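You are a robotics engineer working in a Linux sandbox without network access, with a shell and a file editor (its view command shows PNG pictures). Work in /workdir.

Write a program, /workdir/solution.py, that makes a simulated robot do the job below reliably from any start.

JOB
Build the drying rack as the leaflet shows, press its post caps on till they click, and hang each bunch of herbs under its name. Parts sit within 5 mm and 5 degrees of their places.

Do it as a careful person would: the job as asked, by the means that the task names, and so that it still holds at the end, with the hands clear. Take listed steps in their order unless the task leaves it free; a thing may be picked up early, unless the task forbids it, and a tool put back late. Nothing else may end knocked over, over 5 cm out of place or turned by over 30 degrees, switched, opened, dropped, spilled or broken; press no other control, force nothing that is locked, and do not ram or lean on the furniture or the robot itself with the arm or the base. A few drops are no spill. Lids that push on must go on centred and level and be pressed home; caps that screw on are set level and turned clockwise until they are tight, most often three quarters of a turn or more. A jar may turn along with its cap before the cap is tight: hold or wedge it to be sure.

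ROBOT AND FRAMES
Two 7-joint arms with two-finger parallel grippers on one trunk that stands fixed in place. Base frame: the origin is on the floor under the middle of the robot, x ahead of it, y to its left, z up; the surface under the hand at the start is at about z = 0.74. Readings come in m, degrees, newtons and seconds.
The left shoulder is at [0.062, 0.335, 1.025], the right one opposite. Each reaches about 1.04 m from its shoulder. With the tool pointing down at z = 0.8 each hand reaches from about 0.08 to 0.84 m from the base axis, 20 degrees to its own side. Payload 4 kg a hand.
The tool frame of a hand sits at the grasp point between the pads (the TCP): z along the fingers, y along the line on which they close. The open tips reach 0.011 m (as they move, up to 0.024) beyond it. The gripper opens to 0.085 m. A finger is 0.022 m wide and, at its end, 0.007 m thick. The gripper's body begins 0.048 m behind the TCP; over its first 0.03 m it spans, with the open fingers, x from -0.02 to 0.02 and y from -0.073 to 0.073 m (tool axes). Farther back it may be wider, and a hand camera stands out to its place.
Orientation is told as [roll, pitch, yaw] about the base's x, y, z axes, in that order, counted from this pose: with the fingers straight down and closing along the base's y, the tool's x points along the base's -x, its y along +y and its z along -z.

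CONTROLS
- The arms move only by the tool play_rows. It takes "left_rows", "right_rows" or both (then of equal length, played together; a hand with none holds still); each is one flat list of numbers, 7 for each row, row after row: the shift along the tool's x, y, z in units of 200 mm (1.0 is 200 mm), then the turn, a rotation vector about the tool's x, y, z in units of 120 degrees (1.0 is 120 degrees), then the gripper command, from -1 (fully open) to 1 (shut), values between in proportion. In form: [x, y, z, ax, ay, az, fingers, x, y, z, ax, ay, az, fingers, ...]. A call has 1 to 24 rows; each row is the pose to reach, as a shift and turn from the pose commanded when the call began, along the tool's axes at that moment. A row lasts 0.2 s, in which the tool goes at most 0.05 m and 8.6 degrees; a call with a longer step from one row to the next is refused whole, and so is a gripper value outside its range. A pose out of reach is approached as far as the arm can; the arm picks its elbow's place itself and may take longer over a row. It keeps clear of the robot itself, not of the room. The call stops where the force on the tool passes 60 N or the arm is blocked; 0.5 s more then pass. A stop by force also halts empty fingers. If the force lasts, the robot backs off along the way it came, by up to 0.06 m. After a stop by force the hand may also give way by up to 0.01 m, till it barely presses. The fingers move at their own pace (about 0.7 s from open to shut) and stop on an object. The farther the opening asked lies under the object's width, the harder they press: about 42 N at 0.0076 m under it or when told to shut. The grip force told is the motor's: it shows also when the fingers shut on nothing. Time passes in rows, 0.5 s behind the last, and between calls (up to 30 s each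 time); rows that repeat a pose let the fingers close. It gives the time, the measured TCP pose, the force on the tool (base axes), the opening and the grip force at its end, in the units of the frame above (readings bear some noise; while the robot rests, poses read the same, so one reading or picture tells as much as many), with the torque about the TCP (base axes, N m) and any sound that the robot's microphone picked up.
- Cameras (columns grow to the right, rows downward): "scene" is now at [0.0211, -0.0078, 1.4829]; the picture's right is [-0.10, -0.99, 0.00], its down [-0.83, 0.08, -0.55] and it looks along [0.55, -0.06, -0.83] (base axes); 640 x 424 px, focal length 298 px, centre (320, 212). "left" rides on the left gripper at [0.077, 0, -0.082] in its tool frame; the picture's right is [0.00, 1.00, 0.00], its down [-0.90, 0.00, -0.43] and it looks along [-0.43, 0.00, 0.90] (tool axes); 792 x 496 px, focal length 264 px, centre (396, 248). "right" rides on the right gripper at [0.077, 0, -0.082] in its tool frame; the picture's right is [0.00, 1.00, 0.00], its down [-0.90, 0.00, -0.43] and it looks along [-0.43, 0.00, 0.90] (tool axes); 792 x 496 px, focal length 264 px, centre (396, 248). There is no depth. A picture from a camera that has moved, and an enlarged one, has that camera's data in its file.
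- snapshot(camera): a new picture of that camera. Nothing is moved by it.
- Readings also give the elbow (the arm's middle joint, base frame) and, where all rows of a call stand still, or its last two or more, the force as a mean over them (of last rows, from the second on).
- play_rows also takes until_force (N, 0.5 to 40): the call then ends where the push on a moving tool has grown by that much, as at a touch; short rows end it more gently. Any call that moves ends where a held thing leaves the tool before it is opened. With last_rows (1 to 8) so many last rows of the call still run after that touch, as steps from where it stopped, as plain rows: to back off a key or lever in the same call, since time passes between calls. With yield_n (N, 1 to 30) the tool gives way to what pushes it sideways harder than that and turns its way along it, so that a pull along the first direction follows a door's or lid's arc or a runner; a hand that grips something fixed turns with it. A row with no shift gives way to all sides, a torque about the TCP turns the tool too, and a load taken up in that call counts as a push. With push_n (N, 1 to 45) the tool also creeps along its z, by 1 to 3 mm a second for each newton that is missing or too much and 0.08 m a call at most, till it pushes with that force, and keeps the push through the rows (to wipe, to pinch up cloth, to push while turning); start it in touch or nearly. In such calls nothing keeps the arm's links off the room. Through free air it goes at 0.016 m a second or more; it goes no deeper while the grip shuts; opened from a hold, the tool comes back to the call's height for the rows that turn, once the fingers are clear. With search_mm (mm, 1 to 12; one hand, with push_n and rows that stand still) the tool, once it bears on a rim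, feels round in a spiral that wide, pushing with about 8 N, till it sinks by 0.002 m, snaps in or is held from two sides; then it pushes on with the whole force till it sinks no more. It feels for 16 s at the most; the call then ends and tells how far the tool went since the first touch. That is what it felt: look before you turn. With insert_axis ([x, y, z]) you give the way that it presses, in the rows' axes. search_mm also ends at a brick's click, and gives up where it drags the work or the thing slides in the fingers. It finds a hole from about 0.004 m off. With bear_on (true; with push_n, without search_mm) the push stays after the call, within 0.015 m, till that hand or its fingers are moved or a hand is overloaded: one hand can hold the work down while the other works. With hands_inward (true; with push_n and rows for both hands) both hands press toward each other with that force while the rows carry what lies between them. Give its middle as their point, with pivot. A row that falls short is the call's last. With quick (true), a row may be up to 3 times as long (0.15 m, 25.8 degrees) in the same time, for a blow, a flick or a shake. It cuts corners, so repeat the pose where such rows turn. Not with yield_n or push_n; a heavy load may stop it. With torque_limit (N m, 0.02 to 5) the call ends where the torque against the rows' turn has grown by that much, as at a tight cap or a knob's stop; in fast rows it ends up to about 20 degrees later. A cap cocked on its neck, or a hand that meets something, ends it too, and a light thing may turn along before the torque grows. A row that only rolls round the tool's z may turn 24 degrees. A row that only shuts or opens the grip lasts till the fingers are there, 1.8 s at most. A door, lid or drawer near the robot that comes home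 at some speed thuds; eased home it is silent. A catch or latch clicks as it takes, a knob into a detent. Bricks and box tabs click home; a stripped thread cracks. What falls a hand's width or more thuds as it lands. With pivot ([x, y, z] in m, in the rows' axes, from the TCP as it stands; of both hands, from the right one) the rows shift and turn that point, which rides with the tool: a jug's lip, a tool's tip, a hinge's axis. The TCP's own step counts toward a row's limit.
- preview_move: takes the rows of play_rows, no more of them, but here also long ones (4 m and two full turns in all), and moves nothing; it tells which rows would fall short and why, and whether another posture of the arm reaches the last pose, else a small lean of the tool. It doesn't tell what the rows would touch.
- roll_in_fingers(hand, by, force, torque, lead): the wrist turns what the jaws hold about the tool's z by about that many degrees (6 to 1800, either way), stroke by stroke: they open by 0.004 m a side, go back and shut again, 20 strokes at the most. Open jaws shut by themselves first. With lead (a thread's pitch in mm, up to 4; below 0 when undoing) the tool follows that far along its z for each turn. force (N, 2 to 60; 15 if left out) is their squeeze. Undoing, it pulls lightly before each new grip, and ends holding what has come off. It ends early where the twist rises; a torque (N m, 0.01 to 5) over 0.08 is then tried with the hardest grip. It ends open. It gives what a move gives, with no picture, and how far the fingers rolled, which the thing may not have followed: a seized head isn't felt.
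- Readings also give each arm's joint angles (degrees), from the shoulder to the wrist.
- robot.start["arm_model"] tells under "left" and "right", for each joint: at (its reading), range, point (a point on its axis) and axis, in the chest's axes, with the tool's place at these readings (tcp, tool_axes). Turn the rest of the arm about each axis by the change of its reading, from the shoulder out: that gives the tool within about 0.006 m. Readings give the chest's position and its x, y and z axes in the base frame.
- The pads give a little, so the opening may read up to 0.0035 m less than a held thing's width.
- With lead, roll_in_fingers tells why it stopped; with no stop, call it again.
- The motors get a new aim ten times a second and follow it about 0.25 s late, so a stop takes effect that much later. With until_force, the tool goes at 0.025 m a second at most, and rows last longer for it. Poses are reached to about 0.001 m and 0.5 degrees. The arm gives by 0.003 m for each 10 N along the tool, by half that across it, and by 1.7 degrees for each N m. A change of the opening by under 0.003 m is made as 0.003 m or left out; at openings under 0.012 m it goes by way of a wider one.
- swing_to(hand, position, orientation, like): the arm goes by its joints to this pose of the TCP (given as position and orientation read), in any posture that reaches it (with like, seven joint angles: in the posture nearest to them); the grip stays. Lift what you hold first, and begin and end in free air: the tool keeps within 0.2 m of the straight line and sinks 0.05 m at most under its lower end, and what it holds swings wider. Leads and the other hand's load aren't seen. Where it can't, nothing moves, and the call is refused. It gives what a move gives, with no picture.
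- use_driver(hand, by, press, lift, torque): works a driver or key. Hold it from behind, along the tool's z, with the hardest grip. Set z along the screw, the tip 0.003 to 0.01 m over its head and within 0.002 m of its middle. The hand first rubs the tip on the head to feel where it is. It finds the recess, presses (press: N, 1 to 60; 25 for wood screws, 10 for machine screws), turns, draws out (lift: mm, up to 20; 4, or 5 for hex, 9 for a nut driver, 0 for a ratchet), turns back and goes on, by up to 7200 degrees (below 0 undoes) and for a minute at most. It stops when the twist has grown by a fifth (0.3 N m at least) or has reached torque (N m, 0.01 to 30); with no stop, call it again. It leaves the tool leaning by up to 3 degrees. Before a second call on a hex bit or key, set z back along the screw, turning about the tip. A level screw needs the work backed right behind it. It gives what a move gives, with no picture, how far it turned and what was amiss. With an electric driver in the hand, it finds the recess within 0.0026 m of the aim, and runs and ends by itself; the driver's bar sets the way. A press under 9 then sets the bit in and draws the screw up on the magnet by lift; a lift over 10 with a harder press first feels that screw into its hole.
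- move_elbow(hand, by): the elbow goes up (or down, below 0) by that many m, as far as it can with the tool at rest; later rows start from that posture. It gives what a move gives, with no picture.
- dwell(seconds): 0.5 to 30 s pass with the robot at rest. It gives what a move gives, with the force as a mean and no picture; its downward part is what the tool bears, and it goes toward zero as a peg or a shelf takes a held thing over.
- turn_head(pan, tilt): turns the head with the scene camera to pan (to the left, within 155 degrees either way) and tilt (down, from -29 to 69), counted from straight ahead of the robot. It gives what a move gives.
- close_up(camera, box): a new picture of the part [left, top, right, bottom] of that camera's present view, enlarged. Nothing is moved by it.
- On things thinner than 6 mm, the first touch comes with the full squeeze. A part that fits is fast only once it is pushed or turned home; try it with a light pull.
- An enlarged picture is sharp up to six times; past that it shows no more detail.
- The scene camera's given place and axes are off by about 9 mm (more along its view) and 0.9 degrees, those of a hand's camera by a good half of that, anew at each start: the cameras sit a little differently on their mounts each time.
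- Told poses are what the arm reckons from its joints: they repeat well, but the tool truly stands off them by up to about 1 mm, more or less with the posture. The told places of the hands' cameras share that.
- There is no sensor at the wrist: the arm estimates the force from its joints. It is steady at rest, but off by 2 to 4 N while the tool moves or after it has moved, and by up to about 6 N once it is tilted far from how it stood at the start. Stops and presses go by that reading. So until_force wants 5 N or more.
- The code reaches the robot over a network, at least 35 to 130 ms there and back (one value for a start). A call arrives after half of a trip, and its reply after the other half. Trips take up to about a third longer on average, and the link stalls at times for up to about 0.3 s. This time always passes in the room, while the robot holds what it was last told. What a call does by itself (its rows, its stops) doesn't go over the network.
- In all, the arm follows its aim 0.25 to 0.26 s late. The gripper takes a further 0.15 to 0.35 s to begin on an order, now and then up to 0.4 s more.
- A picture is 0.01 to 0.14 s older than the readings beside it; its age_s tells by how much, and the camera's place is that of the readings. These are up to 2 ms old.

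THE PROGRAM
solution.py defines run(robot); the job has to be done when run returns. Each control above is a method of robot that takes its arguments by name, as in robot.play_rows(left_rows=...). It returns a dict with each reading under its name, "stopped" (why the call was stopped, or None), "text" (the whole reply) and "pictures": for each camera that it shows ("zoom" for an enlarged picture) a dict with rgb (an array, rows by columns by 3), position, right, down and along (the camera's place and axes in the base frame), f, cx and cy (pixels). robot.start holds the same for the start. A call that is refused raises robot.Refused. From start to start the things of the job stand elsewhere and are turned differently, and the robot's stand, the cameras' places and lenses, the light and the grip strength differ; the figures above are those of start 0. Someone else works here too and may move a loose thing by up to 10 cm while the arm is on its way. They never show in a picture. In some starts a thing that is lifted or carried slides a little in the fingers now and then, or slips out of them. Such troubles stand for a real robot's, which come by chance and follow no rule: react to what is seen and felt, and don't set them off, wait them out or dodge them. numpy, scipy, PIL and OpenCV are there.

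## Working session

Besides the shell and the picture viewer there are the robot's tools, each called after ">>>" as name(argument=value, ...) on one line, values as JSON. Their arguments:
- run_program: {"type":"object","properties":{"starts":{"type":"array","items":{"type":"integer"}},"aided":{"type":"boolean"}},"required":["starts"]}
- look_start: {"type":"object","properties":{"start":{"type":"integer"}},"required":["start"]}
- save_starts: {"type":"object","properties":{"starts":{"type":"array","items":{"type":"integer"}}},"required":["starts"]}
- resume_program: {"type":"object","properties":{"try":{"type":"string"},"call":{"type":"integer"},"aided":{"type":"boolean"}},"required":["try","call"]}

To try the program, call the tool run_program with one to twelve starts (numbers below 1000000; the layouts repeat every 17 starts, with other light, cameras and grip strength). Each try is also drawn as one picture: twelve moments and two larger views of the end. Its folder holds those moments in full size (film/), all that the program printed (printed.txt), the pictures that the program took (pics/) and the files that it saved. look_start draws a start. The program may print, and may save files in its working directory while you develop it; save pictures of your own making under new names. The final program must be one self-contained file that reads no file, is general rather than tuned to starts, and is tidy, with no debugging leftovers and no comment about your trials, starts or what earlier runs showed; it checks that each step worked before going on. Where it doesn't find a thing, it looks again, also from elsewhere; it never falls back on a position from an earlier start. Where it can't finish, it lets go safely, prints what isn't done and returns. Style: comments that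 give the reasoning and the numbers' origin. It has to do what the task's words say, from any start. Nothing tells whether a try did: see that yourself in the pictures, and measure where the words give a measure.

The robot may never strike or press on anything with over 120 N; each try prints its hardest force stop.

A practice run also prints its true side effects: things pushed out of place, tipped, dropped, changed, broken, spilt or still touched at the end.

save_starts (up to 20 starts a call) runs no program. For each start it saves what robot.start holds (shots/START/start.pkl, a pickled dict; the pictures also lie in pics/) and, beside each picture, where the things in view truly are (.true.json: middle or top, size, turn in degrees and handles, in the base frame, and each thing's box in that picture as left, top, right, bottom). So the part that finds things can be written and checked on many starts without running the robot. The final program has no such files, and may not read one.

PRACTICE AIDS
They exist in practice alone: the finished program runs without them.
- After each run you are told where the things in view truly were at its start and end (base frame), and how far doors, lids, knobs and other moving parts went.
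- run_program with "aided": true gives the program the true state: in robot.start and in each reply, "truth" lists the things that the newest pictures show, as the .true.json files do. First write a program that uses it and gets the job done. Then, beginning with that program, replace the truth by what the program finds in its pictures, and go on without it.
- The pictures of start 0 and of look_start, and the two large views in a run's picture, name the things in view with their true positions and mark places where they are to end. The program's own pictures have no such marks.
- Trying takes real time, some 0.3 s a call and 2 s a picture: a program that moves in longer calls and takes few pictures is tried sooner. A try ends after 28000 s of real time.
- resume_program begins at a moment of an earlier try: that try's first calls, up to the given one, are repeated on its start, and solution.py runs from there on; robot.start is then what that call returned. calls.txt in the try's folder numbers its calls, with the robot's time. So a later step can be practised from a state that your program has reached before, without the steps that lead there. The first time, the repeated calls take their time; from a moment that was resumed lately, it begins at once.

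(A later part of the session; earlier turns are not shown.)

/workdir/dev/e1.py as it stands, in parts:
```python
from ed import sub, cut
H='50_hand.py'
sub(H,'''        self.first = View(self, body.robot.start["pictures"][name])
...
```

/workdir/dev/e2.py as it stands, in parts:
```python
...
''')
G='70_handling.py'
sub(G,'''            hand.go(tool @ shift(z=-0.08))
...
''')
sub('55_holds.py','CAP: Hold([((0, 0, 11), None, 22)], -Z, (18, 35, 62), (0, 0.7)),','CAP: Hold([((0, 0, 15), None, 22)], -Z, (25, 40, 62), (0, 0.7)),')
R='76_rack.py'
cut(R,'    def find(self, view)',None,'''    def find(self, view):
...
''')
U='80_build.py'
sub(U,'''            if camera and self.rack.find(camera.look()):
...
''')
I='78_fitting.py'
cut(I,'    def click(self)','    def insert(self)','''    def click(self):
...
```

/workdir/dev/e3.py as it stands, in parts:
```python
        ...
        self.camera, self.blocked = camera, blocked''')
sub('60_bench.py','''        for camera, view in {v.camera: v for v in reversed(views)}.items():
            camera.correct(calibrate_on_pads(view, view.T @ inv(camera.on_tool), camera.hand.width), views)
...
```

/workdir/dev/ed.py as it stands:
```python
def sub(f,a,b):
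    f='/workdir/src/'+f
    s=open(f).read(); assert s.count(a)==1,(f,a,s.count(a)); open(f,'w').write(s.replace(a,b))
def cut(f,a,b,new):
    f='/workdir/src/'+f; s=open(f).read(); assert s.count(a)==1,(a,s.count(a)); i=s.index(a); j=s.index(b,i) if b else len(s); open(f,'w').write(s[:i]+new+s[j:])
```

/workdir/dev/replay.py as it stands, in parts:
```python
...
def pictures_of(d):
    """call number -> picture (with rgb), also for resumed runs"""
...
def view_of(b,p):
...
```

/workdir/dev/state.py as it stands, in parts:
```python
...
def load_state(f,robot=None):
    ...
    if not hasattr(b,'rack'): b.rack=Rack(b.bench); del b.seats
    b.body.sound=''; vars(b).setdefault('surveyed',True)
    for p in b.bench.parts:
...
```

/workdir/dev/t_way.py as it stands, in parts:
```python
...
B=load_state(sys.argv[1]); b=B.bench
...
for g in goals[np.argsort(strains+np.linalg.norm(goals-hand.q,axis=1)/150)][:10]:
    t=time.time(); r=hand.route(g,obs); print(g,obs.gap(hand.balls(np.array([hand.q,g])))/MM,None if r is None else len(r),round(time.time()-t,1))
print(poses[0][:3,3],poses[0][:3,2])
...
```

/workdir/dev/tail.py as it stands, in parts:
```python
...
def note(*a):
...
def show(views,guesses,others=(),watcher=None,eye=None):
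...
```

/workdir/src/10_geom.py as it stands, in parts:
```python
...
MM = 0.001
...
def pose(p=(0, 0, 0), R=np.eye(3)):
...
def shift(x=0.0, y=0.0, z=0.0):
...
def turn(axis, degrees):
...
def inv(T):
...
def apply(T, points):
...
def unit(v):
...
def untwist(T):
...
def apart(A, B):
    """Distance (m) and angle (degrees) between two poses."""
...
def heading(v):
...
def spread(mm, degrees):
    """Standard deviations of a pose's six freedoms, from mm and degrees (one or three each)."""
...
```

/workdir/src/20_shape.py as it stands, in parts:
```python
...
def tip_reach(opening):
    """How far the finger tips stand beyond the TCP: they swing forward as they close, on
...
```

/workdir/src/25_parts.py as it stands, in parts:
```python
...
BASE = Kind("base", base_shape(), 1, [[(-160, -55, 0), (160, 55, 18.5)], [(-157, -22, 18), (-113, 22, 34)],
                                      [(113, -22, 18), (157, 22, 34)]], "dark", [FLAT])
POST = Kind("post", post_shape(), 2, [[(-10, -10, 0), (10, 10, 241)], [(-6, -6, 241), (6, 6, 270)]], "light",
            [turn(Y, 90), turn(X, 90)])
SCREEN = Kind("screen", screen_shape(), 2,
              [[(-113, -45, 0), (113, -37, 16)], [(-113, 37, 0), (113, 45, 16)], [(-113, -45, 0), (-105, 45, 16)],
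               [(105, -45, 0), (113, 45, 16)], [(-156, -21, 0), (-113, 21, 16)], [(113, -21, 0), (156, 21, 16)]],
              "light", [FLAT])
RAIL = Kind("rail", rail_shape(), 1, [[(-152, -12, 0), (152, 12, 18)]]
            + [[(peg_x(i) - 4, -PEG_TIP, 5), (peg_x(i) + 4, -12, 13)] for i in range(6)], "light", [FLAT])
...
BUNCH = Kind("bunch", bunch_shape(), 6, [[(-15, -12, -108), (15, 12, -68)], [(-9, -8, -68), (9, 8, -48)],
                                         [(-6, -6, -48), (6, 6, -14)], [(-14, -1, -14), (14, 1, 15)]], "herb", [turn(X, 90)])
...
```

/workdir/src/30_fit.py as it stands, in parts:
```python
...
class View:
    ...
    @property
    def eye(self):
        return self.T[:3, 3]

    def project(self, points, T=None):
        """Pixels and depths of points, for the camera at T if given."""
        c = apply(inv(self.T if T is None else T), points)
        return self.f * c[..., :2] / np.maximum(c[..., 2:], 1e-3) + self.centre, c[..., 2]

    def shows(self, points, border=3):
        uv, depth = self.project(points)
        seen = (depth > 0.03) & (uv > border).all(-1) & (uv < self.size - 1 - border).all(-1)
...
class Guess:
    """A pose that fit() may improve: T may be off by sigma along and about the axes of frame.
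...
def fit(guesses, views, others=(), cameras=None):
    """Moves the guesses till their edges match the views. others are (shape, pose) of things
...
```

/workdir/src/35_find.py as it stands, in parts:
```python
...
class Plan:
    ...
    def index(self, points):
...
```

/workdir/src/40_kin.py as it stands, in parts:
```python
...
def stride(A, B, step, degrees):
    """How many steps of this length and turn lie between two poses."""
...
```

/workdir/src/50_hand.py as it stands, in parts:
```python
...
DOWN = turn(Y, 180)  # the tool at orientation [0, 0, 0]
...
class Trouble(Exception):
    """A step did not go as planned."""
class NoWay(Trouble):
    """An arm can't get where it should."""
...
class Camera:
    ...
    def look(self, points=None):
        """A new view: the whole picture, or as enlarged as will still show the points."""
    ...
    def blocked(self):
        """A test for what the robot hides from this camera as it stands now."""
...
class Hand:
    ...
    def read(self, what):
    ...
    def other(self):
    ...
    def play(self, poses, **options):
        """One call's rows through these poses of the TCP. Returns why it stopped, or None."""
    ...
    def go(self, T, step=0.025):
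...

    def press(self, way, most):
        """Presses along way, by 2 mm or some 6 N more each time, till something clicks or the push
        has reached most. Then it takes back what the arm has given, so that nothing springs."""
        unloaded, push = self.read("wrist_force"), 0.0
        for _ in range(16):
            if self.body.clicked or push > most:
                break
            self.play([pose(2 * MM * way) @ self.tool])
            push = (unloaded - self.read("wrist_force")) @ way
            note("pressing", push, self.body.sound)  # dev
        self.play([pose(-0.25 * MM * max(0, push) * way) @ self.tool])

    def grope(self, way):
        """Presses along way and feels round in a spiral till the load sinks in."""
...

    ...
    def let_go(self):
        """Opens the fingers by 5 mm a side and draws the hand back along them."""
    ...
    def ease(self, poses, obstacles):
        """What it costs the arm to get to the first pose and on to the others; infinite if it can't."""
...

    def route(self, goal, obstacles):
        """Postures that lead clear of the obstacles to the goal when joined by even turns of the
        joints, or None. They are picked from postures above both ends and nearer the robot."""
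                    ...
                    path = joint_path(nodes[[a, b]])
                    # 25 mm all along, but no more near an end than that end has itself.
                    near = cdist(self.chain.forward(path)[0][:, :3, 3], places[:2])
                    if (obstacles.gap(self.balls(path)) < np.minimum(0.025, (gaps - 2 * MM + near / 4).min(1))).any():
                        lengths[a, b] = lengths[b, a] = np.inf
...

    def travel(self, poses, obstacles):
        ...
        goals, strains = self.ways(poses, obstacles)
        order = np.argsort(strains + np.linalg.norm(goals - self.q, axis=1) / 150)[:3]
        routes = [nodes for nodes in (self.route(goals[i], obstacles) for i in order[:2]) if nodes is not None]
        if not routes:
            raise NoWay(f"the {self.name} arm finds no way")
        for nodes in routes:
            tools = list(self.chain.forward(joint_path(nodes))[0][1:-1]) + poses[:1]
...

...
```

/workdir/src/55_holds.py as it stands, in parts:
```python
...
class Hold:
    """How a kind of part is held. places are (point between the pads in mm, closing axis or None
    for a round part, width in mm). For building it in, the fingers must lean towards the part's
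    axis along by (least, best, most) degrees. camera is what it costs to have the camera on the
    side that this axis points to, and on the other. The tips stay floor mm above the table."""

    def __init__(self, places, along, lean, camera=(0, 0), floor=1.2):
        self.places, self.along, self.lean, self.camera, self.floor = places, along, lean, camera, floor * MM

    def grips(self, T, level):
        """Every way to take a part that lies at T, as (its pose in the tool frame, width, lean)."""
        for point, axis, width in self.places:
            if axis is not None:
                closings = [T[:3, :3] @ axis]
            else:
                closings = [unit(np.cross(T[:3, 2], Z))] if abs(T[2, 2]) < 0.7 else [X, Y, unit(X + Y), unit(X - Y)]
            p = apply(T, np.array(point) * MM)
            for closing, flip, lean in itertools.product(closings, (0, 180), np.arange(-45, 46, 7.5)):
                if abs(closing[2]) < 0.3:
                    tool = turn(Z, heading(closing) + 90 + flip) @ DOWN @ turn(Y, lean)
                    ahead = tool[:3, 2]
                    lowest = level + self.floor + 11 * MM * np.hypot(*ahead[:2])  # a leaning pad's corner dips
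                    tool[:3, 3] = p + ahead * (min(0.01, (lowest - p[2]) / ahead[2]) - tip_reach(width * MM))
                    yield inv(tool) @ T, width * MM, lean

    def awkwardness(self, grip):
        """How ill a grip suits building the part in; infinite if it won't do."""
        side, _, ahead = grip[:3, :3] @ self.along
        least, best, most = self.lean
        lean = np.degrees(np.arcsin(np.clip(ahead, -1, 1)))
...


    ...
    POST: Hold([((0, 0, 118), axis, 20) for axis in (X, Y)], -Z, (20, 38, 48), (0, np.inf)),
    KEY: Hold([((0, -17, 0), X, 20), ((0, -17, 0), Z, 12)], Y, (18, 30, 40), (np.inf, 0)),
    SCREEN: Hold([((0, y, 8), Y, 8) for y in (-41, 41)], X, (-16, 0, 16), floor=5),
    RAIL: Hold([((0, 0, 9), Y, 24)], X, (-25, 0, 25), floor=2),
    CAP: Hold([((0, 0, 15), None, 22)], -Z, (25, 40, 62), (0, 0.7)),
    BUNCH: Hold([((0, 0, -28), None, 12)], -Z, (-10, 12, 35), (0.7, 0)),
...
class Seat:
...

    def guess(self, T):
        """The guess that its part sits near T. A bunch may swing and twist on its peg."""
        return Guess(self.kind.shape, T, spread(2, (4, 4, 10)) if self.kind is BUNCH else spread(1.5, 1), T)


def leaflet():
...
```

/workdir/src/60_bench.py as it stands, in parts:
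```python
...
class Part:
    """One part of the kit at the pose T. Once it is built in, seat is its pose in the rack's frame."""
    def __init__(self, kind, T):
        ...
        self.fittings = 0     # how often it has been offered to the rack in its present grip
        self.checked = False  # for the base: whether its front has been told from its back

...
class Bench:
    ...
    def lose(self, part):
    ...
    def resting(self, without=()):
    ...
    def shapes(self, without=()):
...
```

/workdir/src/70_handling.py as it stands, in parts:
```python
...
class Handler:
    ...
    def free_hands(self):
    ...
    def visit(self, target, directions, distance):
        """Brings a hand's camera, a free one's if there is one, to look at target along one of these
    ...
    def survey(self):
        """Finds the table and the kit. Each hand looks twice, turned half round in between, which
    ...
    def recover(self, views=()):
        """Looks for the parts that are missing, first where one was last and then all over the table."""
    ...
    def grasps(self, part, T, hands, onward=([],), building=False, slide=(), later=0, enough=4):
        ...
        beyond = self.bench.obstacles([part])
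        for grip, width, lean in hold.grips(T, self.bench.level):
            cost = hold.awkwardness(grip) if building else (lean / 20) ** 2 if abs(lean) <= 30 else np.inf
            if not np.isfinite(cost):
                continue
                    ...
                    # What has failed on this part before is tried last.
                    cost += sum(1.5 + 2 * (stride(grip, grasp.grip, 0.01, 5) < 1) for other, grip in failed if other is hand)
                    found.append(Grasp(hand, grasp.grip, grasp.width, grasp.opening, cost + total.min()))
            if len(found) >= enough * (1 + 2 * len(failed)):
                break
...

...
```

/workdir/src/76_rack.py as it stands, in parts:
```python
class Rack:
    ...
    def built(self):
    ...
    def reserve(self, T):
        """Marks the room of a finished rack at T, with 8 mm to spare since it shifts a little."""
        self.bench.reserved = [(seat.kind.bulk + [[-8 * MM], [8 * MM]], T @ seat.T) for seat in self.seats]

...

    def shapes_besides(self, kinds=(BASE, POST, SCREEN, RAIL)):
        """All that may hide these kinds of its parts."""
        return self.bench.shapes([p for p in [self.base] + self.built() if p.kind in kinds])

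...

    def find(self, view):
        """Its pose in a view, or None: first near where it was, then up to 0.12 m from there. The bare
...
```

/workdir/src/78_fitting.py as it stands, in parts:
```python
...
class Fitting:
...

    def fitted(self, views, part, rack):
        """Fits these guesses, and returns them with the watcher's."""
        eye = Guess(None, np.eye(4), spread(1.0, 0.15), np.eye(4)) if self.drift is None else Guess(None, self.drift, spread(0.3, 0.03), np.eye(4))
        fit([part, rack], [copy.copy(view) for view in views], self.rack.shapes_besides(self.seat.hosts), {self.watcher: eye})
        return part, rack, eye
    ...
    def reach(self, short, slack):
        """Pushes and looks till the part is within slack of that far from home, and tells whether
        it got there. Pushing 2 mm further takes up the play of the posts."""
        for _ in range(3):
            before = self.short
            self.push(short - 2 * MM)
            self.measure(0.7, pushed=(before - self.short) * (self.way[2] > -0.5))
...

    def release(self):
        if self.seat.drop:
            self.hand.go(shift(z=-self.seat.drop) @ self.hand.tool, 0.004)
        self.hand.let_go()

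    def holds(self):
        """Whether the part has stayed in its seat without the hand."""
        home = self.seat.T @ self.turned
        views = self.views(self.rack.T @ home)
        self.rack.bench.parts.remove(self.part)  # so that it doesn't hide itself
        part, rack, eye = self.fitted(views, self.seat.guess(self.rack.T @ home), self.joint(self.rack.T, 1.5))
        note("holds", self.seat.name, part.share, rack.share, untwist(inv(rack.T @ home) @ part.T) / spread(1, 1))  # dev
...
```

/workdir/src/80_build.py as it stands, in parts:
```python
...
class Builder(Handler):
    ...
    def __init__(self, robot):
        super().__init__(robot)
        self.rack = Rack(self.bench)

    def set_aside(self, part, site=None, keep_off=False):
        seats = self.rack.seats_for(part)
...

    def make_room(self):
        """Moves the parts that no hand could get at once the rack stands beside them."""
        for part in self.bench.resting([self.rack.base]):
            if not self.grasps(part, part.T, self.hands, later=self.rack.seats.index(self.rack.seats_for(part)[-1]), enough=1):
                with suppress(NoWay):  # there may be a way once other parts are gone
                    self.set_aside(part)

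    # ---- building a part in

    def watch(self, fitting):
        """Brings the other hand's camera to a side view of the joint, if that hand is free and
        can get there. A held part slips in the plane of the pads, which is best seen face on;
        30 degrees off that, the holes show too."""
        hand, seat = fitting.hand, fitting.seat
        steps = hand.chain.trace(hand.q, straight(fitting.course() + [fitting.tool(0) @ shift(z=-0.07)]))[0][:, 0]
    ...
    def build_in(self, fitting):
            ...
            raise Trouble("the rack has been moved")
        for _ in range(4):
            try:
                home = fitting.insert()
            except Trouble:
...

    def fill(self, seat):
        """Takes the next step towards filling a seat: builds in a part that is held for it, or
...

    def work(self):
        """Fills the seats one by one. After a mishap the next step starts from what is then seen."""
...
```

```bash
cd /workdir/dev && python3 - <<'E'
from ed import sub, cut
# pressing
cut('50_hand.py','    def press(self, way, most):','    def grope(self','''    def press(self, way, most):
        """Presses along way, aiming 3 mm (3 to 9 N) further each time, till something clicks or the
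        push has reached most. Then it takes back what the arm has given, so that nothing springs."""
        unloaded, start = self.read("wrist_force"), self.read("position")
        for aim in np.arange(3, 46, 3) * MM:
            self.play([pose(3 * MM * way) @ self.tool])
            note("pressing", (unloaded - self.read("wrist_force")) @ way, self.body.sound)  # dev
            if self.body.clicked or (unloaded - self.read("wrist_force")) @ way > most:
                break
        self.play([pose(((self.read("position") - start) @ way - aim) * way) @ self.tool])

''')
# routes
sub('50_hand.py','''    def route(self, goal, obstacles):
        """Postures that lead clear of the obstacles to the goal''','''    def route(self, goal, obstacles, margin):
        """Postures that lead clear of the obstacles to the goal''')
sub('50_hand.py','''                    # 25 mm all along, but''','''                    # The margin all along, but''')
sub('50_hand.py','np.minimum(0.025, (gaps','np.minimum(margin, (gaps')
sub('50_hand.py','''        routes = [nodes for nodes in (self.route(goals[i], obstacles) for i in order[:2]) if nodes is not None]
        if not routes:
            raise NoWay(f"the {self.name} arm finds no way")
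''','''        for margin in (0.025, 0.012):
            routes = [nodes for nodes in (self.route(goals[i], obstacles, margin) for i in order) if nodes is not None]
            if routes:
                break
        else:
            raise NoWay(f"the {self.name} arm finds no way")
''')
sub('50_hand.py','axis=1) / 150)[:3]','axis=1) / 150)[:2]')
# holds
cut('55_holds.py','    """How a kind of part is held.','    def awkwardness','''    """How a kind of part is held. places are (point between the pads in mm, closing axis or None
    for a round part, width in mm); spare ones are for a part that lies out of the others' reach.
    For building it in, the fingers must lean towards the part's axis along by (least, best, most)
    degrees. camera is what it costs to have the camera on the side that this axis points to, and
    on the other. The tips stay floor mm above the table."""

    def __init__(self, places, along, lean, camera=(0, 0), floor=1.2, spare=()):
        self.places = [(*place, 0) for place in places] + [(*place, 2) for place in spare]
        self.along, self.lean, self.camera, self.floor = along, lean, camera, floor * MM

    def grips(self, T, level):
        """Every way to take a part that lies at T, as (its pose in the tool frame, width, what it
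        costs if the part is only to be moved)."""
        for point, axis, width, cost in self.places:
            if axis is not None:
                closings = [T[:3, :3] @ axis]
            else:
                closings = [unit(np.cross(T[:3, 2], Z))] if abs(T[2, 2]) < 0.7 else [X, Y, unit(X + Y), unit(X - Y)]
            p = apply(T, np.array(point) * MM)
            for closing, flip, lean in itertools.product(closings, (0, 180), np.arange(-45, 46, 7.5)):
                if abs(closing[2]) < 0.3:
                    tool = turn(Z, heading(closing) + 90 + flip) @ DOWN @ turn(Y, lean)
                    ahead = tool[:3, 2]
                    lowest = level + self.floor + 11 * MM * np.hypot(*ahead[:2])  # a leaning pad's corner dips
                    tool[:3, 3] = p + ahead * (min(0.01, (lowest - p[2]) / ahead[2]) - tip_reach(width * MM))
                    yield inv(tool) @ T, width * MM, cost + (lean / 20) ** 2

''')
sub('55_holds.py','Y, (18, 30, 40), (np.inf, 0)),','Y, (18, 30, 40), (np.inf, 0), spare=[((0, 6, 0), Y, 71)]),')
sub('55_holds.py','-Z, (25, 40, 62), (0, 0.7)),','-Z, (25, 40, 62), (0, 0.7), spare=[((0, 0, 14), Z, 28)]),')
sub('70_handling.py','''        for grip, width, lean in hold.grips(T, self.bench.level):
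            cost = hold.awkwardness(grip) if building else (lean / 20) ** 2 if abs(lean) <= 30 else np.inf
''','''        for grip, width, cost in hold.grips(T, self.bench.level):
            cost = hold.awkwardness(grip) if building else cost
''')
sub('70_handling.py','''                    cost += sum(1.5 + 2 * (stride(grip, grasp.grip, 0.01, 5) < 1) for other, grip in failed if other is hand)
''','''                    cost += sum(1.5 + 2 * (stride(grip, grasp.grip, 0.01, 5) < 1) for other, grip in failed if other is hand)
                    cost += 2 * building * part.balked.count(hand)
''')
sub('70_handling.py','if len(found) >= enough * (1 + 2 * len(failed)):','if len(found) >= enough * (1 + 2 * len(failed + part.balked)):')
sub('60_bench.py','''        self.checked = False ''','''        self.balked = []      # the hands that have failed to build it in
        self.checked = False ''')
# seats
sub('55_holds.py','''    def guess(self, T):
        """The guess that its part sits near T. A bunch may swing and twist on its peg."""
        return Guess(self.kind.shape, T, spread(2, (4, 4, 10)) if self.kind is BUNCH else spread(1.5, 1), T)

''','')
sub('76_rack.py','''    def find(self, view):''','''    def holds(self, part, seat, views, cameras=None):
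        """Whether these views show a part in a seat, within the job's 5 mm and 5 degrees. A bunch
        is free to swing and twist on its peg."""
        home, free = self.T @ seat.T, seat.kind is BUNCH
        guess = Guess(seat.kind.shape, home, spread(2, (4, 4, 10) if free else 1.5), home)
        joint = self.guess(self.T, 1.5, seat.hosts, seat.joints)
        fit([guess, joint], [copy.copy(view) for view in views], self.shapes_besides(seat.hosts, [part]), cameras)
        off, angle = apart(joint.T @ seat.T, guess.T)
        note("holds", seat.name, guess.share, guess.shown, joint.share, untwist(inv(joint.T @ seat.T) @ guess.T) / spread(1, 1))  # dev
        show(views, [guess, joint], self.shapes_besides(seat.hosts, [part]))  # dev
        return guess.share > 0.45 and off < 4.5 * MM and angle < (15 if free else 5)

    def find(self, view):''')
sub('76_rack.py','''    def shapes_besides(self, kinds=(BASE, POST, SCREEN, RAIL)):
        """All that may hide these kinds of its parts."""
        return self.bench.shapes([p for p in [self.base] + self.built() if p.kind in kinds])''','''    def shapes_besides(self, kinds=(BASE, POST, SCREEN, RAIL), parts=()):
        """All that may hide these kinds of its parts, and these other parts."""
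        return self.bench.shapes([p for p in [self.base] + self.built() if p.kind in kinds] + list(parts))''')
sub('76_rack.py','''        """Marks the room of a finished rack at T, with 8 mm to spare since it shifts a little."""
        self.bench.reserved = [(seat.kind.bulk + [[-8 * MM], [8 * MM]], T @ seat.T) for seat in self.seats]''','''        """Marks the room of a finished rack at T, with some to spare: the keys may push it back."""
        spare = np.array([(-8, -8, -8), (8, 20, 8)]) * MM
        self.bench.reserved = [(seat.kind.bulk + spare, T @ seat.T) for seat in self.seats]''')
cut('78_fitting.py','    def holds(self):',None,'''    def holds(self):
        """Whether the part has stayed in its seat without the hand."""
        return self.rack.holds(self.part, self.seat, self.views(self.rack.T @ self.seat.T @ self.turned), {self.watcher: self.eye()})


''')
cut('78_fitting.py','    def fitted(self, views','        fit([part, rack]','''    def eye(self):
        """The guess for the watcher's drift, which stays the same once it has been found."""
        if self.drift is None:
            return Guess(None, np.eye(4), spread(1.0, 0.15), np.eye(4))
        return Guess(None, self.drift, spread(0.3, 0.03), np.eye(4))

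    def fitted(self, views, part, rack):
        """Fits these guesses, and returns them with the watcher's."""
        eye = self.eye()
''')
sub('78_fitting.py','''        it got there. Pushing 2 mm further takes up the play of the posts."""
        for _ in range(3):
            before = self.short
            self.push(short - 2 * MM)''','''        it got there. Pushing 2 mm further takes up the play of the posts; a loop meets no stop."""
        for _ in range(3):
            before = self.short
            self.push(short - 2 * MM * (self.part.kind is not BUNCH))''')
# builder
sub('80_build.py','''        self.rack = Rack(self.bench)
''','''        self.rack = Rack(self.bench)
        self.roomy = None  # the rack's pose at which every loose part was last known to stay in reach
''')
cut('80_build.py','    def make_room(self):','    # ---- building a part in','''    def make_room(self):
        """Moves the parts that no hand could get at once the rack stands beside them."""
        if self.roomy is not None and stride(self.roomy, self.rack.T, 0.012, 4) < 1:
            return
        roomy = self.rack.T
        for part in self.bench.resting([self.rack.base] + self.rack.built()):
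            if not self.grasps(part, part.T, self.hands, later=self.rack.seats.index(self.rack.seats_for(part)[-1]), enough=1):
                try:
                    self.set_aside(part)
                except NoWay:  # there may be a way once a hand is free or other parts are gone
                    roomy = None
        self.roomy = roomy

''')
cut('80_build.py','''        for _ in range(4):
            try:
                home = fitting.insert()''','    def fill(self','''        try:
            fitting.complete()
        except Trouble:
            if hand.load and not hand.emptied:
                raise
            hand.load = None  # it may have slipped into its seat
        if not fitting.holds() and not self.sits(fitting.part, seat):
            self.bench.lose(fitting.part)
            raise Trouble(f"{seat.name} did not stay in its place")
        fitting.part.seat = seat
        self.rack.stands_at(self.rack.T)

    def sits(self, part, seat):
        """Whether a close look of its own shows a part in a seat. It is tried from both sides of the front."""
        corners = apply(self.rack.T @ seat.T, seat.kind.corners)
        part.T = self.rack.T @ seat.T
        for side in (-1, 1):
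            directions = [self.rack.T[:3, :3] @ (aside * side, 1, -steep) for steep in (0.4, 0.8) for aside in (0.4, 0.15)]
            camera = self.visit(part.middle, directions, 0.25)
            if camera and self.rack.holds(part, seat, [camera.look(np.vstack([corners - 0.05, corners + 0.05]))]):
                return True
        return False

''')
sub('78_fitting.py','''    def release(self):
        if self.seat.drop:
            self.hand.go(shift(z=-self.seat.drop) @ self.hand.tool, 0.004)
        self.hand.let_go()
''','''    def complete(self):
        """Gets the part home and lets it go. After a try that fails it is drawn back."""
        for _ in range(4):
            try:
                home = self.insert()
            except Trouble:
                if not self.hand.emptied:
                    self.withdraw()
                raise
            if home:
                if self.seat.drop:
                    self.hand.go(shift(z=-self.seat.drop) @ self.hand.tool, 0.004)
                return self.hand.let_go()
            self.withdraw()
        raise Trouble(f"{self.seat.name} won't go home")
''')
cut('80_build.py','    def fill(self, seat):','    def work(self):','''    def offer(self, hand, seat):
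        """Builds in the part that a hand holds, or else lays it down to be taken anew."""
        part = hand.load
        if hand.other.load:
            with suppress(NoWay):  # its camera is wanted, but it can be done without
                return self.set_aside(hand.other.load)
        fitting = min((Fitting(self.rack, hand, seat, turned) for turned in seat.turns), key=Fitting.ease)
        part.fittings += 1
        if part.fittings <= 2 and np.isfinite(fitting.ease()):
            return self.build_in(fitting)
        part.balked.append(hand)
        self.set_aside(part)

    def fetch(self, seat):
        """Takes the handiest part for a seat, or first lays one where it can be taken the right way."""
        parts = [p for p in self.bench.resting() if not p.seat and seat in self.rack.seats_for(p)]
        options = [(grasp, part) for part in parts
                   for grasp in self.grasps(part, part.T, self.free_hands(), self.rack.ways_in(seat), True)[:1]]
        grasp, part = min(options, key=lambda option: option[0].cost, default=(None, None))
        if grasp and len(part.tried) < 3:
            note("fill", seat.name, grasp.hand.name, grasp.cost, part.middle)  # dev
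            return self.take(part, grasp)
        if len(self.free_hands()) < 2:
            return self.free_both()
        for part in sorted(parts, key=lambda p: len(p.tried)):
            with suppress(NoWay):
                return self.set_aside(part)
        raise NoWay(f"no hand can get at {seat.name}")

    def advance(self):
        """Does whatever comes next, going by how things stand."""
        for hand in self.hands:
            if hand.emptied:
                part, hand.load = hand.load, None
                part.T = hand.tool @ hand.grip
                self.bench.lose(part)
        if not self.surveyed:
            self.survey()
        self.recover()
        seat = self.rack.open_seats()[0]
        for hand in self.hands:
            if hand.load and seat in self.rack.seats_for(hand.load):
                try:
                    return self.offer(hand, seat)
                except Astray:
                    self.find_rack()
                    raise
        if not self.rack.built():
            self.place_base()
        elif seat.kind is not POST:
            self.free_both()
        self.make_room()
        self.fetch(seat)

    def inspect(self):
        """Looks the finished rack over from the front. A part that this view leaves in doubt gets
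        a closer look, and if it isn't there, its seat is open again."""
        target, back = apply(self.rack.T, (0, 0, 0.16)), self.rack.T[:3, 1]
        camera = self.visit(target, [back - steep * Z for steep in (0.4, 0.7, 0.2)], 0.35)
        views = [camera.look(apply(self.rack.T, list(itertools.product((-0.17, 0.17), (-0.06, 0.06), (0, 0.3)))))] if camera else []
        T = self.rack.find(views[0]) if views else None
        if T is None:
            self.find_rack()
        else:
            self.rack.stands_at(T)
        for part in self.rack.built():
            if not self.rack.holds(part, part.seat, views) and not self.sits(part, part.seat):
                self.bench.lose(part)
                raise Trouble(f"{part.seat.name} has left its place")

''')
E
sed -i "s/vars(b).setdefault('surveyed',True)/vars(b).setdefault('surveyed',True); vars(b).setdefault('roomy',None)/" state.py
python3 build.py dev troubles=8; python3 names.py; grep -n "wood" ../src/*.py | cut -c1-150
```

```text
2554 lines
undefined set()
unused ['_get', '_none', '_io', '_os', 'persistent_id', 'persistent_load', '_js']
unknown self attrs set()
unread attrs {'wood'}
../src/20_shape.py:7:    BEVEL = 0.6 * MM  # the wood's edges are eased by about this radius
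../src/35_find.py:25:        view.wood = np.clip((view.tones[..., 1] - 0.25) / 0.2, 0, 1)  # wood is 0.6 to 0.8 warmer
../src/35_find.py:138:    about = colours(views, band, list(others) + [(kind.shape, T)], "things" if kind is BUNCH else "wood")
../src/35_find.py:141:    # Walnut is 0.3 to 0.9 darker than the table, the pale wood about as bright. Glare may pale either.
```

```bash
cd /workdir && cat > dev/t_holds.py <<'E'
exec(open('/workdir/dev/replay.py').read())
import re
show=lambda *a:None
for d in sys.argv[1:]:
    d='/workdir/runs/'+d; pics=pictures_of(d); pos=[];neg=[]
    for l in open(d+'/notes.txt'):
        m=re.match(r'\[(\d+) \d+s\] holds',l)
        if not m or not os.path.exists(f'{d}/state_{m[1]}.pkl'): continue
        n=int(m[1]); B=load_state(f'{d}/state_{n}.pkl'); V=[]
        for k in (n-1,n):
            if k in pics:
                v=view_of(B,pics[k]); v.blocked=v.camera.blocked(); V.append(v)
        seat=B.rack.seats[len(B.rack.built())-1]; part=[p for p in B.rack.built() if p.seat is seat][0]
        out=[]; note=lambda *a:out.append(a)
        cams=lambda:{V[-1].camera:Guess(None,np.eye(4),spread(1,.15),np.eye(4))}
        r=B.rack.holds(part,seat,V,cams()); pos.append(f'{seat.kind.name[:3]} {out[-1][2]:.2f}{"" if r else "!!"}')
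        # the same seat in the pictures taken before the part came
        for s in B.rack.open_seats()[:3]:
            p=Part(s.kind,np.eye(4)); r=B.rack.holds(p,s,V,cams())
            if out[-1][3]>=6: neg.append(f'{s.kind.name[:3]} {out[-1][2]:.2f}/{out[-1][3]}{"!!" if r else ""}')
    print('POS',*pos,sep=', '); print('NEG',*neg,sep=', ')
E
python3 dev/t_holds.py 019_start3 019_start4; sed -i 's/hand.route(g,obs)/hand.route(g,obs,0.012)/' dev/t_way.py; python3 dev/t_way.py runs/019_start1/state_565.pkl | sed -n 6,8p
```

```text
POS, pos 0.88, pos 0.96, key 0.80, key 0.80, scr 0.79, key 0.86, key 0.85, scr 0.62, rai 0.80, cap 0.77, cap 0.81, bun 0.69, bun 0.69, bun 0.69, bun 0.68, bun 0.74
NEG, key 0.28/90, key 0.25/12, key 0.15/81, scr 0.20/382, scr 0.15/575, key 0.30/177, scr 0.13/547, key 0.37/213, key 0.54/24!!, key 0.09/22, scr 0.31/340, scr 0.29/575, scr 0.20/552, rai 0.18/251, cap 0.00/7, cap 0.12/17, cap 0.22/37, cap 0.24/21, bun 0.13/45, bun 0.48/69!!, bun 0.35/43, bun 0.05/19, bun 0.11/18, bun 0.12/24, bun 0.14/112, bun 0.23/111, bun 0.20/35, bun 0.17/118, bun 0.23/77, bun 0.33/36, bun 0.20/113, bun 0.13/77, bun 0.12/33, bun 0.20/132, bun 0.33/64, bun 0.21/131
POS, pos 0.90, pos 0.97, key 0.81, key 0.88, scr 0.80, key 0.83, key 0.81, scr 0.73, rai 0.77, cap 0.85, cap 0.77, bun 0.75, bun 0.75, bun 0.70, bun 0.63, bun 0.53
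NEG, key 0.27/85, key 0.17/12, key 0.20/84, scr 0.18/415, scr 0.14/535, key 0.36/209, scr 0.19/601, key 0.35/207, key 0.22/23, key 0.26/19, scr 0.31/383, scr 0.38/580, scr 0.28/615, rai 0.11/288, cap 0.05/19, cap 0.15/39, cap 0.21/19, bun 0.09/47, cap 0.20/20, bun 0.15/81, bun 0.27/45, bun 0.16/107, bun 0.21/99, bun 0.29/38, bun 0.19/130, bun 0.19/63, bun 0.31/26, bun 0.15/122, bun 0.22/72, bun 0.25/32, bun 0.15/123, bun 0.31/78, bun 0.24/141
[ 67.69  50.36  -3.12 136.17 102.88  91.02  -6.03] [12.24 15.53] 2 0.1
[ 57.83  52.09 -16.26 135.81 103.6  101.24  -3.65] [12.24 15.53] 2 0.0
[ 48.42  55.72 -29.23 135.48 105.01 112.1   -0.85] [12.24 15.53] 3 0.1
```

```bash
cd /workdir && python3 - <<'E'
import sys; sys.path.insert(0,'dev')
from ed import sub
sub('76_rack.py','return guess.share > 0.45 and','return guess.share > 0.5 and')
sub('76_rack.py','''        is free to swing and twist on its peg."""''','''        is free to swing and twist on its peg. An empty seat matches up to 0.4 of the edges by chance."""''')
E
python3 dev/build.py dev troubles=8; cp -r src dev/src_backup_020; cat > dev/o.sh <<'E'
# overview of a batch
for d in runs/$1_start*; do echo "== $d $(grep -c aside $d/notes.txt) asides"; grep -E 'TROUBLE|REPLY|REFUSED|groped|Error' $d/notes.txt | grep -v 'heard: snap' | sed -E 's/ +/ /g; s/\[ /[/g' | cut -c1-${2:-120} | uniq -f2 -c | sed -E 's/^ +//'; done
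E
```

```text
2554 lines
```

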